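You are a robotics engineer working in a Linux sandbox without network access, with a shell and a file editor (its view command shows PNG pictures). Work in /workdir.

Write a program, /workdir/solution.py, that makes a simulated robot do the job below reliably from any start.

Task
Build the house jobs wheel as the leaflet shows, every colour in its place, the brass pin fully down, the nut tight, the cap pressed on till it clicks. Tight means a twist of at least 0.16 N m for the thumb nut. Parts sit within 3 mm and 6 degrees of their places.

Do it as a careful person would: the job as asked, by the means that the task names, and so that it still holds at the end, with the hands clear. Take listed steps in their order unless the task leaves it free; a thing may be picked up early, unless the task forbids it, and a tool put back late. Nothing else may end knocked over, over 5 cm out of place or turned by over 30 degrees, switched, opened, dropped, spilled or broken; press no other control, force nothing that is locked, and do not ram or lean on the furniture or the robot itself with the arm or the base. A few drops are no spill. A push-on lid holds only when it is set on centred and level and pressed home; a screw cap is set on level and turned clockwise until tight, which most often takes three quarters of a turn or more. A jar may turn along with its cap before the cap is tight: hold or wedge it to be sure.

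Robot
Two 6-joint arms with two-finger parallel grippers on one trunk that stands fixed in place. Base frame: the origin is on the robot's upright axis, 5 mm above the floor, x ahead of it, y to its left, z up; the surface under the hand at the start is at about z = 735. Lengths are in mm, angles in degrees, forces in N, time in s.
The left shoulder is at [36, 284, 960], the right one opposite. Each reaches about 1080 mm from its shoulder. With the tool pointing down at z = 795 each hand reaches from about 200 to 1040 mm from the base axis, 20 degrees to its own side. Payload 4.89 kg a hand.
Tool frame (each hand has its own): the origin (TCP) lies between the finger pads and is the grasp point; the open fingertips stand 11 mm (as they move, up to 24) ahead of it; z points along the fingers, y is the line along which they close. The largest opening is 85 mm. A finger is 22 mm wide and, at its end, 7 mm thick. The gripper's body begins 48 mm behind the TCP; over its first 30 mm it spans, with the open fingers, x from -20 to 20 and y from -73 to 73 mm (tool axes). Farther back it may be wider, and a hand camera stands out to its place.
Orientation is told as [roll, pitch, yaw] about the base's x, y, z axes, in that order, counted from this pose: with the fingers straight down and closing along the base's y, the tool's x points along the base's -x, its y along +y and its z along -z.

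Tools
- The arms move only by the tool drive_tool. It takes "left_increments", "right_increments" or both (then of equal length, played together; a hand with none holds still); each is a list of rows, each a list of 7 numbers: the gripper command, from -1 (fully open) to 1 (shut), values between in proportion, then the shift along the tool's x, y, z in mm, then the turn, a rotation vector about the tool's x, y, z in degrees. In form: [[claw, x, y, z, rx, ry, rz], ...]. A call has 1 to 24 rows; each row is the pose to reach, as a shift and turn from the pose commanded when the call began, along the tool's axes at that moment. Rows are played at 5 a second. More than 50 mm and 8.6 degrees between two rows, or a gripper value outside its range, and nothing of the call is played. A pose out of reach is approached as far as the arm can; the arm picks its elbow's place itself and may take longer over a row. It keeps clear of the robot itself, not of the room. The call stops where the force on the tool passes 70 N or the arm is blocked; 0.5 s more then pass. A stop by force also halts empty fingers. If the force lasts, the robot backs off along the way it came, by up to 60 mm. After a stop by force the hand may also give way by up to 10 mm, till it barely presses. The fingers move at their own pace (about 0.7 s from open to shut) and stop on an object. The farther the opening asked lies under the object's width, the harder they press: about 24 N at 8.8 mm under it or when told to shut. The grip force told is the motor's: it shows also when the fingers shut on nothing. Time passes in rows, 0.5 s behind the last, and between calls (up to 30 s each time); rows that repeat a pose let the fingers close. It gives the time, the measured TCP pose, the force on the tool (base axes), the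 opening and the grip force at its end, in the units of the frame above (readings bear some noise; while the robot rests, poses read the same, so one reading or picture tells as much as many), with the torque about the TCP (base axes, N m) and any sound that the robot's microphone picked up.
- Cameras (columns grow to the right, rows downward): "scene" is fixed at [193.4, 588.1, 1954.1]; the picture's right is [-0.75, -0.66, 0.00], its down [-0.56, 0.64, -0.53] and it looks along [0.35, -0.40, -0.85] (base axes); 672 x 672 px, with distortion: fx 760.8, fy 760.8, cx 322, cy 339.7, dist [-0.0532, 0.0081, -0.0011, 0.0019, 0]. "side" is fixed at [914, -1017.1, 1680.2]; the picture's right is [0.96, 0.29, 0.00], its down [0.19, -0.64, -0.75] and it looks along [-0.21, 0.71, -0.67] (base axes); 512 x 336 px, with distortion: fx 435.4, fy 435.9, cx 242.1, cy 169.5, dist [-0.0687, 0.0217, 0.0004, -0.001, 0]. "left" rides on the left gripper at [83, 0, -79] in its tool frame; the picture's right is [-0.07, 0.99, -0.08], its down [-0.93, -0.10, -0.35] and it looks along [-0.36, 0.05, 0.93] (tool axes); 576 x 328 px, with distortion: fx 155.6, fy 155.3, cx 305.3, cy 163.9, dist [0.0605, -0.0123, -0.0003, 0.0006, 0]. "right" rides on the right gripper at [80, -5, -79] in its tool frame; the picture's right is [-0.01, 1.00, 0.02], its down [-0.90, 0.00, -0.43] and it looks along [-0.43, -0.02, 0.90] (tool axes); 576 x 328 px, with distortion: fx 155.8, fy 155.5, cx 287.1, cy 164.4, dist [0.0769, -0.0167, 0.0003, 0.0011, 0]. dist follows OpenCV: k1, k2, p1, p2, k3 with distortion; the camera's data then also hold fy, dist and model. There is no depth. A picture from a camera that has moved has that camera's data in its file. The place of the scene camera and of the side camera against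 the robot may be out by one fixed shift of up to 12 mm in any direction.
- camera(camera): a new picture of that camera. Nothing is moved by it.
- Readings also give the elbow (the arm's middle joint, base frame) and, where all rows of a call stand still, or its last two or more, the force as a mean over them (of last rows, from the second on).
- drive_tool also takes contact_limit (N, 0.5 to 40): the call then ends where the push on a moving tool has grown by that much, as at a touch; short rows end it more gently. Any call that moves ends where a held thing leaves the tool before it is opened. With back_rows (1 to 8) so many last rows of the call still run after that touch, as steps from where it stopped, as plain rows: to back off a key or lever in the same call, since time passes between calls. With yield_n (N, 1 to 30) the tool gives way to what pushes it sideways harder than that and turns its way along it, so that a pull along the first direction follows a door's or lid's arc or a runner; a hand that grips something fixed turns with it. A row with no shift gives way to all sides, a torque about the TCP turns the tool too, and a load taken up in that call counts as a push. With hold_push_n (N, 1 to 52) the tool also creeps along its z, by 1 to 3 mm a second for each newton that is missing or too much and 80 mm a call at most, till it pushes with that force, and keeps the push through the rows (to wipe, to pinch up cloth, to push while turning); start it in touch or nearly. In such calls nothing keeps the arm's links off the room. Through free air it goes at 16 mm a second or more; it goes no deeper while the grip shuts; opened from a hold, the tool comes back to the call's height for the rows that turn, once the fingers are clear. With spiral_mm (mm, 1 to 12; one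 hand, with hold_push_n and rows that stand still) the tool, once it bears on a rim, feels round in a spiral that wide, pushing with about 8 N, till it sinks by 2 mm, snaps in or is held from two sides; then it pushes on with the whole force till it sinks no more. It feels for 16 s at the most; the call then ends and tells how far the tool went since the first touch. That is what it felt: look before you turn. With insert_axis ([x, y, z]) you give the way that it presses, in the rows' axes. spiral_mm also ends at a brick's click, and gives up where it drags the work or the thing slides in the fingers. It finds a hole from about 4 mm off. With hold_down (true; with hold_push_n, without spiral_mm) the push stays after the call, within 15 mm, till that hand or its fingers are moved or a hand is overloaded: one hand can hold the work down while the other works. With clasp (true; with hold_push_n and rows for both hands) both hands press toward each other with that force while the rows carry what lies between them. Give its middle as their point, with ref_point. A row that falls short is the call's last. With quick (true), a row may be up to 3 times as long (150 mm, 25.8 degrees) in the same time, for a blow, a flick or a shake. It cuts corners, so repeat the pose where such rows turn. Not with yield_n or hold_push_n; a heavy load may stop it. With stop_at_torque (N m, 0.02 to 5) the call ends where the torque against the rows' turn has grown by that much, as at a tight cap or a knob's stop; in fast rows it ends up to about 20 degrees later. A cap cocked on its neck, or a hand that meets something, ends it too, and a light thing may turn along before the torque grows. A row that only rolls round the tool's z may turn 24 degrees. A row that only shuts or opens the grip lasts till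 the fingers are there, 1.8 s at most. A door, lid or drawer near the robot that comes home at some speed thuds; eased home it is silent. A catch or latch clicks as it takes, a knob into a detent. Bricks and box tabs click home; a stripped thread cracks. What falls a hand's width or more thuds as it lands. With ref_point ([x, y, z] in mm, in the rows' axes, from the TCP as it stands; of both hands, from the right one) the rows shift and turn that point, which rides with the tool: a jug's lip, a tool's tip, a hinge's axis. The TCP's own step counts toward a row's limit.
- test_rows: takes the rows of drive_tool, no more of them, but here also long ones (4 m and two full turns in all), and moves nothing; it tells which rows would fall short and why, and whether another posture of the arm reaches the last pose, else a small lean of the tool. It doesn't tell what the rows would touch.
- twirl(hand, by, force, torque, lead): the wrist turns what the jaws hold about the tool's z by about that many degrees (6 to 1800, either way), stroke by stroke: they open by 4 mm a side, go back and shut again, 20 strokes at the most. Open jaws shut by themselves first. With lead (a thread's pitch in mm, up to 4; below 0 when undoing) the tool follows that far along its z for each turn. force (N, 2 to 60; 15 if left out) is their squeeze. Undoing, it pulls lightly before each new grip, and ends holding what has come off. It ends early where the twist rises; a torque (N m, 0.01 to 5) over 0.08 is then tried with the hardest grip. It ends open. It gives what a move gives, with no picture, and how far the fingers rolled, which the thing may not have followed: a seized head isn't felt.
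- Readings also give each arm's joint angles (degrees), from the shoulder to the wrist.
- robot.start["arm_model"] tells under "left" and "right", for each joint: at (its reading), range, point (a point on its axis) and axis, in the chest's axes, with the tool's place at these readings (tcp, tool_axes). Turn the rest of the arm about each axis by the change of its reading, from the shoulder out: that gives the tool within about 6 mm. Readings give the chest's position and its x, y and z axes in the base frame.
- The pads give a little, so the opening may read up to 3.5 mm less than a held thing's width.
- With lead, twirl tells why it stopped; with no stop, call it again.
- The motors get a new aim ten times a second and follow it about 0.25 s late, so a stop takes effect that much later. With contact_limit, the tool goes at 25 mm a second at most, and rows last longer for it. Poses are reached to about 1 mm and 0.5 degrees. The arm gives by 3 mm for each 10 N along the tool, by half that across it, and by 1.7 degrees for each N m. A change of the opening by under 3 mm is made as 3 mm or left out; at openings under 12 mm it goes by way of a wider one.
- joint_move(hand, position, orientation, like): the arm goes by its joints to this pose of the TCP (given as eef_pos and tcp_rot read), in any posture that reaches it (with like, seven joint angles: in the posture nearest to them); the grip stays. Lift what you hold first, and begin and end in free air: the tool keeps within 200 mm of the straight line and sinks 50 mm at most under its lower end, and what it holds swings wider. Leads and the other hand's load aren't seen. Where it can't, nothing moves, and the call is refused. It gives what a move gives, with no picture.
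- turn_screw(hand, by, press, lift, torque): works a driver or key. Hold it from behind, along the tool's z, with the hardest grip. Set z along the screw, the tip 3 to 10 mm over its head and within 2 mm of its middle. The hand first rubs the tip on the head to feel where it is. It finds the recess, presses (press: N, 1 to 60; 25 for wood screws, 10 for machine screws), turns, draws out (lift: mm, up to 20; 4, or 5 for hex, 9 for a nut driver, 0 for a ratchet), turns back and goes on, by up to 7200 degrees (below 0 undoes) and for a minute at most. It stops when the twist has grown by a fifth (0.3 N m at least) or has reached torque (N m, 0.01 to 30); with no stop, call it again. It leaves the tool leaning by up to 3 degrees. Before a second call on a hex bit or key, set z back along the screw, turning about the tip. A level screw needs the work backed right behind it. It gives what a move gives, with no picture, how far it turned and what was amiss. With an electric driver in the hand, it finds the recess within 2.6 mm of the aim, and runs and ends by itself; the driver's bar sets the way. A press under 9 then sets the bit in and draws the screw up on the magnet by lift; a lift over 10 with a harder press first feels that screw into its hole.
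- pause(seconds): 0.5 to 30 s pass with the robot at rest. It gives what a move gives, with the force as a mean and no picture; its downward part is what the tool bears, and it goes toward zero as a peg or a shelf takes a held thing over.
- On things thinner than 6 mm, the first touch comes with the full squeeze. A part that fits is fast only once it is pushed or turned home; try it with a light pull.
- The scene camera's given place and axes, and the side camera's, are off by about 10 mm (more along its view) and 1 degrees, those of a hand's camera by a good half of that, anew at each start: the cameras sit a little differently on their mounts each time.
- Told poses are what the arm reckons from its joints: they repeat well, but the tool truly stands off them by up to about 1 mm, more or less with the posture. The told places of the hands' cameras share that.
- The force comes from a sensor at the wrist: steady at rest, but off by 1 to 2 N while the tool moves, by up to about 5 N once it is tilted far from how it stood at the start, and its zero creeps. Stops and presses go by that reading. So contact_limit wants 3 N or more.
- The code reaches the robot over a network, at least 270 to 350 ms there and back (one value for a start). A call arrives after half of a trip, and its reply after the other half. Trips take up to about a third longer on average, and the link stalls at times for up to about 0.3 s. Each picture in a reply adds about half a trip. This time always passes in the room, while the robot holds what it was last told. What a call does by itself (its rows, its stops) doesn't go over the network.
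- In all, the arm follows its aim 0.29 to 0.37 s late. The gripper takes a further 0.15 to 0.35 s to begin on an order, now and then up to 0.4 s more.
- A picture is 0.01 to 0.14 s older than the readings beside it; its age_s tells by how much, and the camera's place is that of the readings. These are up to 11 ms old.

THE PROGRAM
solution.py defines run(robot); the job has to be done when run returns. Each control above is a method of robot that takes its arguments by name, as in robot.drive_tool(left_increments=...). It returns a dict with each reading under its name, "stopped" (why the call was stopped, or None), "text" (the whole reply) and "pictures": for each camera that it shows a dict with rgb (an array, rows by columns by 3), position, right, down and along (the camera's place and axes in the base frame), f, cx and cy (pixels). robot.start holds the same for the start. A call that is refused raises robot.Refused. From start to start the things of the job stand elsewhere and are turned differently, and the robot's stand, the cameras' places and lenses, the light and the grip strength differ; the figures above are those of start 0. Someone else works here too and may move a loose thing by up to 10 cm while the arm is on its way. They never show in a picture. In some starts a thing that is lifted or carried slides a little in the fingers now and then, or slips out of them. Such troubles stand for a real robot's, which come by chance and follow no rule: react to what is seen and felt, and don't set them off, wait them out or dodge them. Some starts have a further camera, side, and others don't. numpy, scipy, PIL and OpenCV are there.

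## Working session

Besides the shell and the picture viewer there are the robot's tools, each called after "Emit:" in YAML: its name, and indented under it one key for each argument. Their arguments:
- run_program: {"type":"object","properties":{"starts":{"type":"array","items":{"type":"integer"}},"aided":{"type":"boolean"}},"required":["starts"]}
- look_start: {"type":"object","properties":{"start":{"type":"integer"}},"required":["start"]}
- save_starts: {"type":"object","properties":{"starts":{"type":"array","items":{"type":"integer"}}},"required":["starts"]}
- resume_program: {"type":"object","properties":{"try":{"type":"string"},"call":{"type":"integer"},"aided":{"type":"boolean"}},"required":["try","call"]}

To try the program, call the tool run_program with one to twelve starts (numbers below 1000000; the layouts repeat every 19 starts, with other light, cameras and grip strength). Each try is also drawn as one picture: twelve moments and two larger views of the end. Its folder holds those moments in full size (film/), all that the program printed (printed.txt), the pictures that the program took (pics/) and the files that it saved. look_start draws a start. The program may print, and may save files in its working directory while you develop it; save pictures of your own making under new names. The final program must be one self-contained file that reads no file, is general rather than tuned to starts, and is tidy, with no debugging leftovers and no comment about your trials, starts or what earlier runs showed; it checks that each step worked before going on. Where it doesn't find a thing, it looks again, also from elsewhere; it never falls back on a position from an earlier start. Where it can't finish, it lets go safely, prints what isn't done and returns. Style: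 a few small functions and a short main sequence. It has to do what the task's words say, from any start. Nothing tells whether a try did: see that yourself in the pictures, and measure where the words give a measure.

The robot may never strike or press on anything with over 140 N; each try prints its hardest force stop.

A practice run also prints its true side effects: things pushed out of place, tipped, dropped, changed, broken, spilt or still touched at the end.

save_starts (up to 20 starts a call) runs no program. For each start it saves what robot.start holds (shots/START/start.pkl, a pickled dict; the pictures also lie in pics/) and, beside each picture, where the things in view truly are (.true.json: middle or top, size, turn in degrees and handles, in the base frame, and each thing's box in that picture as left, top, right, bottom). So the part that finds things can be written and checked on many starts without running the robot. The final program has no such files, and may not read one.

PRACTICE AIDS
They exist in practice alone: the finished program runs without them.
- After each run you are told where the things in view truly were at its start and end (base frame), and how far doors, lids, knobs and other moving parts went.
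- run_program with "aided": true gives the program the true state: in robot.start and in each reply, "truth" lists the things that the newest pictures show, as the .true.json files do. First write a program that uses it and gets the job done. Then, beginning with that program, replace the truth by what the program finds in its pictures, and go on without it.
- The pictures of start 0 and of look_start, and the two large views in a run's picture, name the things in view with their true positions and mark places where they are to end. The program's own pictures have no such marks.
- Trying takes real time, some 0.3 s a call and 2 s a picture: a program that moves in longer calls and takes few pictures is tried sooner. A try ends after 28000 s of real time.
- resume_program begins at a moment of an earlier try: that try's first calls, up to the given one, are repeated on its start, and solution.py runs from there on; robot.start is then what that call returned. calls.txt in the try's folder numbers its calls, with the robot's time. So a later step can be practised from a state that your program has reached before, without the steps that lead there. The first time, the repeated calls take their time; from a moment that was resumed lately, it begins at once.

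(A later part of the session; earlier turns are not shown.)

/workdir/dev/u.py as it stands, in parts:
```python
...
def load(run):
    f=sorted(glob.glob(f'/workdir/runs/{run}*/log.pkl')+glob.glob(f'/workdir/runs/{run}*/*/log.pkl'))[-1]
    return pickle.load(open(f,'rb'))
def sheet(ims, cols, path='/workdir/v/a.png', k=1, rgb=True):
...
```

```bash
cd /workdir && ls . dev runs && cat dev/u.py && cat dev/fit0.py && cat dev/e5.py && cat lst.py
```

```text
.:
dev
lst.py
pics
runs
shots
solution.py
start0
v

dev:
base0.py
e1.py
e2.py
e3.py
e4.py
e5.py
fit0.py
t1.py
t2.py
t3.py
u.py

runs:
003_start0
004_start0
005_start0
006_start1
006_start13
006_start2
007_start1
007_start7
008_start11
008_start14
008_start21
008_start22
008_start23
008_start25
008_start27
008_start28
008_start29
008_start31
008_start34
008_start5
import pickle, cv2, numpy as np, glob
def load(run):
    f=sorted(glob.glob(f'/workdir/runs/{run}*/log.pkl')+glob.glob(f'/workdir/runs/{run}*/*/log.pkl'))[-1]
    return pickle.load(open(f,'rb'))
def sheet(ims, cols, path='/workdir/v/a.png', k=1, rgb=True):
    ims=[cv2.resize(np.ascontiguousarray(i),None,fx=k,fy=k,interpolation=cv2.INTER_CUBIC if k>1 else cv2.INTER_AREA) if k!=1 else i for i in ims]
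    ims=[np.dstack([i]*3) if i.ndim==2 else i for i in ims]
    h=max(i.shape[0] for i in ims); w=max(i.shape[1] for i in ims)
    rows=(len(ims)+cols-1)//cols
    S=np.zeros((rows*h,cols*w,3),np.uint8)
    for n,i in enumerate(ims):
        S[n//cols*h:n//cols*h+i.shape[0], n%cols*w:n%cols*w+i.shape[1]]=np.clip(i,0,255)
    cv2.imwrite(path,S[:,:,::-1] if rgb else S)
def proj(p,X):
    X=np.asarray(X,float); A=np.array([p['right'],p['down'],p['along']]); c=(X-p['position'])@A.T
    x,y=c[...,0]/c[...,2],c[...,1]/c[...,2]; k1,k2,p1,p2,_=p['dist']; r=x*x+y*y; g=1+k1*r+k2*r*r
    return np.stack([p['cx']+p['f']*(x*g+2*p1*x*y+p2*(r+2*x*x)), p['cy']+p['fy']*(y*g+p1*(r+2*y*y)+2*p2*x*y)],-1)
def facing(p,X,half=25,k=6):
    X=np.array(X,float); d=X-p['position']; d/=np.linalg.norm(d); u=np.cross(d,[0,0,1]); u/=np.linalg.norm(u); v=np.cross(d,u)
    g=np.arange(-half*k,half*k)/k
    P=X+g[None,:,None]*u+g[:,None,None]*v
    m=proj(p,P).astype(np.float32)
    im=cv2.remap(p['rgb'],m,None,cv2.INTER_CUBIC)
    cv2.putText(im,'%d'%np.degrees(np.arcsin(-d[2])),(3,14),0,.5,(255,255,0),1)
    return im
from u import *
from scipy.spatial.transform import Rotation as Rot
from scipy.optimize import least_squares
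from scipy import ndimage as ndi
def cam(p,c):
    q=dict(p); A=np.array([p['right'],p['down'],p['along']]).T
    R=p['R']; A2=R@Rot.from_rotvec(c[3:6],degrees=True).as_matrix()@R.T@A
    q['position']=p['position']+R@c[:3]; q['right'],q['down'],q['along']=A2.T
    if len(c)>6: q['f']=p['f']*(1+c[6]/100); q['fy']=p['fy']*(1+c[6]/100); q['cx']=p['cx']+c[7]; q['cy']=p['cy']+c[8]; q['dist']=p['dist']+np.array([c[9]/100,0,0,0,0])
    return q
def circle(c,r,n=24):
    a=np.arange(n)*2*np.pi/n; N=np.c_[np.cos(a),np.sin(a),0*a]
    return np.hstack([np.array(c)+r*N,N])
def edges(p,M,reach):
    t=np.linspace(-reach,reach,41)
    uv=proj(p,M[:,None,:3]+t[:,None]*M[:,None,3:]).astype(np.float32)
    c=cv2.remap(p['rgb'].astype(np.float32),uv,None,cv2.INTER_CUBIC,borderValue=(np.nan,)*3)
    px=np.median(np.linalg.norm(uv[:,1]-uv[:,0],axis=1))
    g=np.linalg.norm(ndi.gaussian_filter1d(c,.5/px,axis=1,order=1,mode='nearest'),axis=2)/px
    g=np.nan_to_num(g); k=g.argmax(1).clip(1,39); i=np.arange(len(M))
    a,b,d=g[i,k-1],g[i,k],g[i,k+1]; ok=(b>=a)&(b>=d)&(b>8)&np.isfinite(c).all((1,2))
    e=uv[i,k]+(uv[i,k+1]-uv[i,k])*((a-d)/(2*(a-2*b+d)-1e-9)).clip(-1,1)[:,None]
    T=proj(p,M[:,:3]+np.cross([0,0,.1],M[:,3:]))-proj(p,M[:,:3]); n=np.c_[T[:,1],-T[:,0]]; n/=np.linalg.norm(n,axis=1)[:,None]
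    return e,n*ok[:,None]
def fit(model,x,views,reaches,cf=None):
    x=np.array(x,float)
    V=lambda x:[cam(p,cf(x)) for p in views] if cf else views
    for reach in reaches:
        E=[edges(p,model(x),reach) for p in V(x)]
        f=lambda x:np.concatenate([((proj(p,model(x)[:,:3])-e)*n).sum(1) for p,(e,n) in zip(V(x),E)])
        r=least_squares(f,x,loss='cauchy',f_scale=reach/6); x=r.x
    return x,r.fun.reshape(len(views),-1)
def ortho(p,c,z,half=80,k=2):
    g=np.arange(-half*k,half*k+1)/k
    P=np.dstack([c[0]-g[:,None]+0*g, c[1]-g[None,:]+0*g[:,None], z+0*g[:,None]*g])
    return cv2.remap(p['rgb'],proj(p,P).astype(np.float32),None,cv2.INTER_CUBIC)
def draw(p,M,k=3,crop=True):
    im=cv2.resize(p['rgb'],None,fx=k,fy=k,interpolation=cv2.INTER_CUBIC)
    uv=(proj(p,M[:,:3])+.5)*k-.5
    for u in uv:
        if np.abs(u).max()<1e4: cv2.circle(im,(int(round(u[0])),int(round(u[1]))),1,(255,0,0),-1)
    if crop:
        a=np.maximum(uv.min(0)-20,0).astype(int); b=(uv.max(0)+20).astype(int); im=im[a[1]:b[1],a[0]:b[0]]
    return im
import numpy as np, cv2, pickle, time
from numpy.linalg import norm, inv
from scipy.spatial.transform import Rotation as Rot
UP=np.array([0,0,1.])
def frame(at=(0,0,0), yaw=0, pitch=0):
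    T=np.eye(4); T[:3,:3]=Rot.from_euler('ZY',[yaw,pitch],degrees=True).as_matrix(); T[:3,3]=at; return T
def shifted(T,d): return frame(d)@T
def unit(v): return v/norm(v)
LOG=[]
class Hand:
    def __init__(s,robot,side):
        s.robot,s.side=robot,side
        s.base=np.add(robot.start['chest position'],robot.start['arm_model'][side]['point'][0]); s.read(robot.start); s.aim=s.pose
    def read(s,r):
        s.r=r; s.pose=frame(r[s.side+'_eef_pos']); s.pose[:3,:3]=Rot.from_euler('xyz',r[s.side+'_tcp_rot'],degrees=True).as_matrix()
    def posture(s,T):
        w=T[:3,3]+242*T[:3,2]-s.base; off=127 if s.side=='right' else -127
        h=np.arctan2(w[1],w[0])-np.arcsin(off/max(128,norm(w[:2]))); n=np.array([-np.sin(h),np.cos(h),0]); a=unit(np.cross(n,T[:3,2]))
        return norm(w-100*a-off*n), np.degrees(np.arctan2(-a@T[:3,1],a@T[:3,0]))
    def between(s,A,B,t):
        T=frame((1-t)*A[:3,3]+t*B[:3,3]); T[:3,:3]=Rot.align_vectors([(1-t)*A[:3,2]+t*B[:3,2]],[UP])[0].as_matrix()
        return T@frame(yaw=(1-t)*s.posture(A)[1]+t*s.posture(B)[1]-s.posture(T)[1])
    def row(s,A,B):
        D=inv(A)@B; return np.r_[D[:3,3],Rot.from_matrix(D[:3,:3]).as_rotvec(degrees=True)]*[-1,1,-1,-1,1,-1]
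    def move(s,T):
        P=[s.between(s.aim,T,t) for t in np.linspace(0,1,9)]; D=np.array([s.row(a,b) for a,b in zip(P,P[1:])])
        n=int(8*max(norm(D[:,:3],axis=1).max()/46,norm(D[:,3:],axis=1).max()/8))+1
        P=[s.between(s.aim,T,k/n) for k in range(1,n+1)]
        for i in range(0,n,20):
            s.read(s.robot.drive_tool(**{s.side+'_increments':[[-1,*s.row(s.aim,Q).tolist()] for Q in P[i:i+20]]})); s.aim=P[i:i+20][-1]
            e=norm(s.aim[:3,3]-s.pose[:3,3])
            if s.r['stopped'] or e>2:
                print('SHORT',s.side,np.round(s.aim[:3,3]),np.round(s.posture(s.aim)),round(e,1),s.r['stopped']); s.aim=s.pose; return
    def near(s,T):
        while s.posture(T)[0]>795: T=shifted(T,10*unit((s.base-T[:3,3])*[1,1,0]))
        return T
    def look(s,tag):
        r=s.robot.camera(camera=s.side); p=dict(r['pictures'][s.side]); p.update(tag=tag,pose=s.pose,side=s.side,truth=r.get('truth'),w=85.); LOG.append(p); return p
def run(robot):
    t0=time.time()
    L,R=Hand(robot,'left'),Hand(robot,'right'); tr=robot.start['truth']
    B=tr[0]; z=B['foot_top_z'][0]; c=np.array([*B['centre'][:2],z+14])
    park=lambda h:h.move(frame([430,h.base[1]*1.1,z+300]))
    park(R); leaf=None
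    for h in (L,R):
        g=np.sign(h.base[1])
        h.move(frame([640,0,z+310])); h.look('over')
        for yaw,pitch,d in ((0,-25,230),(-90,15,230),(-60,-15,200),(0,0,200),(70,-15,200),(100,15,230)):
            h.move(h.near(frame(c-[20,0,0],yaw-g*25,pitch)@frame([80-.12*d,0,d-79]))); p=h.look('cal')
        h.move(h.near(frame([c[0]+80,c[1],z+230],0,-15))); h.look('leafover')
        for x,y,pitch in ((c[0]+170,470,-20),(c[0]+60,280,0),(640,470,0),(560,200,0),(420,430,0),(420,100,0)):
            h.move(h.near(frame([x,c[1]+g*y,z+190],0,pitch))); h.look('survey')
        if h is L:
            for t in tr:
                if 'plate' in t['name'] and t['centre'][0]<c[0]+120:
                    h.move(h.near(frame([*t['centre'][:2],z+110],(t['yaw']+90)%180-90))); h.look(t['name'])
            park(L)
    for t in sorted(tr,key=lambda t:t['centre'][0]):
        if t['size'][0]<45 or 'rota' in t['name']:
            far=t['centre'][0]>c[0]+150
            if far and t['centre'][1]>c[1]-370: continue
            T=frame([*t['centre'][:2],z+(100 if t['centre'][1]>c[1]-260 else 85)],0 if far else np.random.uniform(-50,50))
            if R.posture(T)[0]>795: T=frame([*t['centre'][:2],z],0,-20)@frame([0,0,90])
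            R.move(R.near(T)); R.look(t['name'])
    R.move(frame([650,c[1]-400,z+200]))
    leaf=[x for p in LOG for x in p['truth'] if 'leaf' in x['name']]
    print(leaf[:1])
    if leaf:
        l=leaf[-1]; k=l['size'][0]/440
        F=frame([*l['centre'][:2],z],l['yaw']+90)@frame([-l['size'][1]/2,0,0],0,-54)
        for d,y in ((160,-145),(125,-145),(130,-120)):
            R.move(R.near(F@frame([55*k,y*k,0],0,10)@frame([80-.12*d,0,d-79]))); R.look('leaf')
    pickle.dump(dict(log=LOG,truth=tr,leaf=leaf[:1],start={k:v for k,v in robot.start.items()}),open('log.pkl','wb'))
    print(round(time.time()-t0),R.r['clock'])
import json,glob, numpy as np, sys
def truth(s):
    T={}
    for f in glob.glob(f'/workdir/shots/{s}/pics/*.true.json'):
        for x in json.load(open(f))['things']: T[(x['name'],tuple(x['centre']))]=x
    return list(T.values())
if __name__=='__main__':
  for s in map(int,sys.argv[1:]):
    t=truth(s)
    if not t: continue
    b=[x for x in t if x['name']=='jobs board'][0]
    sm=[x for x in t if x['size'][0]<45]
    P=np.array([x['centre'][:2] for x in sm])
    D=np.linalg.norm(P[:,None]-P[None],axis=2)+np.eye(len(P))*999
    pl=np.array([x['centre'][:2] for x in t if 'plate' in x['name']])
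    print(s,len(t),b['centre'],b['size'],b['yaw'],b['foot_top_z'],'small',P.min(0),P.max(0),round(D.min()),'plates',pl.min(0),pl.max(0),[ (x['name'],x['tilt']) for x in t if x['tilt']])
```

View /workdir/start0/pics/000_scene.png

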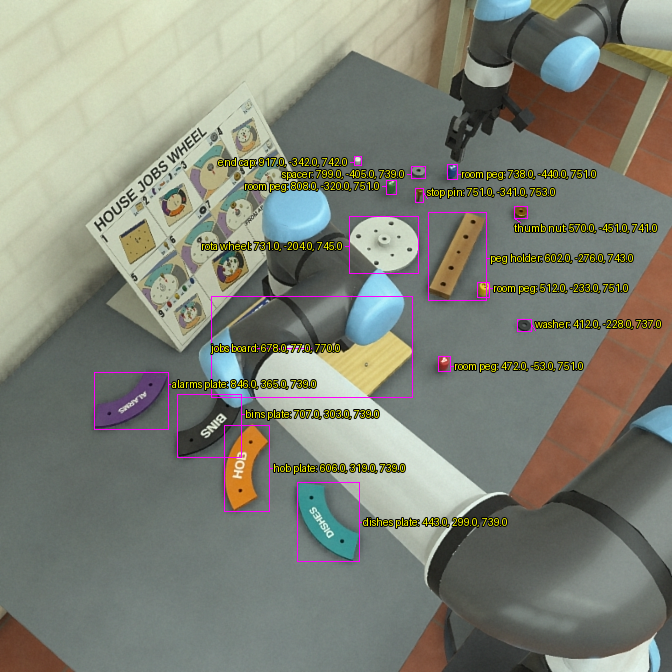

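```bash
cd /workdir/dev && cat > t4.py <<'E'
from u import *
import sys
RUNS=['007_start1','007_start7']+['008_start%d'%s for s in (21,22,23,5,25,27,28,29,11,31,14,34)]
if __name__=='__main__':
    ims=[]
    for r in RUNS:
        d=load(r); 
        ims+= [p['rgb'] for p in d['log'] if p['tag']=='over' and p['side']=='right']
    sheet(ims,3,k=.9)
    d=load('008_start21'); print([(p['side'][0],p['tag']) for p in d['log']])
    sheet([p['rgb'] for p in d['log'] if p['side']=='right'][:18],3,'/workdir/v/b.png',k=.9)
E
python t4.py; cat e3.py
```

```text
[('l', 'over'), ('l', 'cal'), ('l', 'cal'), ('l', 'cal'), ('l', 'cal'), ('l', 'cal'), ('l', 'cal'), ('l', 'leafover'), ('l', 'survey'), ('l', 'survey'), ('l', 'survey'), ('l', 'survey'), ('l', 'survey'), ('l', 'survey'), ('l', 'dishes plate'), ('l', 'bins plate'), ('l', 'alarms plate'), ('r', 'over'), ('r', 'cal'), ('r', 'cal'), ('r', 'cal'), ('r', 'cal'), ('r', 'cal'), ('r', 'cal'), ('r', 'leafover'), ('r', 'survey'), ('r', 'survey'), ('r', 'survey'), ('r', 'survey'), ('r', 'survey'), ('r', 'survey'), ('r', 'room peg'), ('r', 'room peg'), ('r', 'thumb nut'), ('r', 'end cap'), ('r', 'stop pin'), ('r', 'washer'), ('r', 'room peg'), ('r', 'rota wheel'), ('r', 'room peg'), ('r', 'leaf'), ('r', 'leaf'), ('r', 'leaf')]
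np.set_printoptions(precision=2,suppress=True,linewidth=150)
K=.9475; TZ=734.9; BZ=749.1; BY=-2.93
def pol(r,a): return r*np.array([np.cos(np.radians(a)),np.sin(np.radians(a)),0])
POST=np.array([677.84,77.19,0])+pol(-15*K,BY)
Z=np.array([0,0,1.])
def tip(w): return np.sqrt(57**2-((w-12)/2)**2)-32.9
def say(t,a,r):
    ex=[l for l in r['text'].split('\n') if not l.startswith(('left','right','chest','clock'))]
    print(t,'t',r['clock'],'p',a.p,'rot',r[a.side+'_tcp_rot'],'F',a.f,'Tq',r[a.side+'_torque'],'w',a.w,r[a.side+'_grip_force'],' | '.join(ex).replace("the force on the tool changed by as much as was asked; the commanded pose now lies on the row's line, as far along as the tool got",'CONTACT'))
def fine(a,p,R,n=2):
    e=[]
    for i in range(n):
        a.go(p,R); e.append(np.r_[a.p-p,Rot.from_matrix(a.R@R.T).as_rotvec(degrees=True)])
    print('   err',*e)
def pick(a,c,yaw,w,h,name):
    R=ori(yaw); c=np.array([c[0],c[1],0.])
    a.claw=1-2*(w+20)/85
    a.go(np.r_[a.p[:2],max(a.p[2],880)]); a.go(c+880*Z,R); a.go(c+810*Z,R); a.shot(name+'_hover')
    fine(a,c+(TZ+h+tip(w))*Z,R)
    say(name+' grip',a,a.grip(0)); a.shot(name+'_grip')
    say('lift',a,a.go(c+880*Z,R,step=25)); a.shot(name+'_lift')
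def put(a,c,yaw,w,h,z_entry,z_seat,name,offs=(),rel=True,force=10):
    R=ori(yaw); dz=h+tip(w)
    a.go(c+880*Z,R); print(name,'entry',z_entry+dz,'seat',z_seat+dz)
    for o in list(offs)+[(0,0)]:
        q=c+np.r_[o,0]
        fine(a,q+(z_entry+dz+5)*Z,R); a.shot(name+'_over')
        r=a.go(q+(max(z_seat-3,z_entry-12 if any(o) else 0)+dz)*Z,R,step=2,contact_limit=4); say('  down %s'%(o,),a,r)
        if r['stopped'] and (a.p[2]>z_seat+dz+2) and rel:
            r=a.rows([[1,0,0,0,0,0,0]]*2,hold_push_n=force,spiral_mm=4); say('  spiral',a,r); print('    rel',a.p-c)
            if not any(o): r=a.go(np.r_[a.p[:2],z_seat+dz-3],step=4,contact_limit=6); say('  on',a,r)
        if any(o): a.go(np.r_[a.p[:2],z_entry+dz+5],step=5)
    a.shot(name+'_in')
    if rel: free(a,w,name)
def free(a,w,name):
    say('  open',a,a.grip(w+10)); a.go(np.r_[a.p[:2],880],step=20); r=a.shot(name+'_done')
    print([ (t['centre'],t['yaw'],t['tilt'],t['foot_top_z']) for t in r['truth'] if name in t['name'] or 'board' in t['name']])
def run(robot):
    t0=time.time()
    L, Rr = Arm(robot,'left'), Arm(robot,'right')
    for name,slot,offs in (('dishes',0,[(1,0),(2,0),(0,3)]),('bins',-90,[]),('hob',180,[]),('alarms',90,[])):
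        t=find(robot,name+' plate')[0]; out=t['yaw']+90
        c=np.array(t['centre'])+pol((102.1-92.9)*K,out)
        best=min((-90,90),key=lambda d:max(abs((out+d+180)%360-180),abs((BY+slot+d+180+20)%360-180)))
        y0=(out+best+180)%360-180; y1=(BY+slot+best+180)%360-180
        L.go(np.r_[L.p[:2],880],ori())
        pick(L,c,y0,45*K,1.5,name); L.go(L.p,ori((y0+y1)/2))
        put(L,POST+pol(102.1*K,BY+slot),y1,45*K,1.5,BZ+7,BZ,name,offs)
    L.go([450,450,950],ori())
    a=Rr; C=lambda n:find(robot,n)[0]['centre']
    pick(a,C('spacer'),0,30*K,1.5,'spacer'); put(a,POST,0,30*K,1.5,BZ+59.6*K,BZ,'spacer',[(1,0),(-1,0),(0,1),(0,-1),(0,2.5)])
    pick(a,(730.93,-203.75),-67.16+90,24*K,9,'wheel'); put(a,POST,BY,24*K,9,BZ+59.6*K,BZ+9*K,'wheel',[(0,2)])
    pick(a,C('stop pin'),0,13*K,23,'pin'); put(a,POST+pol(36*K,BY-45),BY-45,13*K,23,BZ+17*K,BZ-8,'pin',[(1.5,1.5)])
    pick(a,C('washer'),0,26*K,1,'washer'); put(a,POST,BY-45,26*K,1,BZ+59.6*K,BZ+31*K,'washer',[(1.5,1.5)])
    pick(a,C('thumb nut'),0,28*K,4,'nut'); put(a,POST,0,28*K,4,BZ+59.6*K,BZ+36*K,'nut',[],rel=False)
    print('real',time.time()-t0)
    r=a.rows([[1,0,0,0,0,0,0]]*2,hold_push_n=8,spiral_mm=3); say('  spiral',a,r)
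    for i in range(6):
        r=a.read(robot.twirl(hand='right',by=720,force=20,torque=.25,lead=1.25)); say('twirl',a,r); rr=a.shot('twirl')
        print([ t for t in rr['truth'] if 'nut' in t['name']], time.time()-t0)
        if 'twist' in r['text']: break
    free(a,27,'nut')
    dump()
    pick(a,C('end cap'),0,15*K,2,'cap'); put(a,POST,0,15*K,2,BZ+59.6*K,BZ+50*K,'cap',[],rel=False)
    for f in (10,20,30,45):
        r=a.rows([[1,0,0,0,0,0,0]]*8,hold_push_n=f); say('  push',a,r)
        if 'click' in r['text']: break
    free(a,15,'cap')
    for t,slot,offs in zip(find(robot,'room peg'),(0,-90,180,90),([(0,1),(0,2.5)],[],[],[])):
        pick(a,t['centre'],0,20*K,14,'peg'); put(a,POST+pol(56*K,BY+slot),BY+(slot if abs(slot)==90 else 0),20*K,14,BZ+17*K,BZ+5*K,'peg',offs)
    dump(); print('real',time.time()-t0)
```

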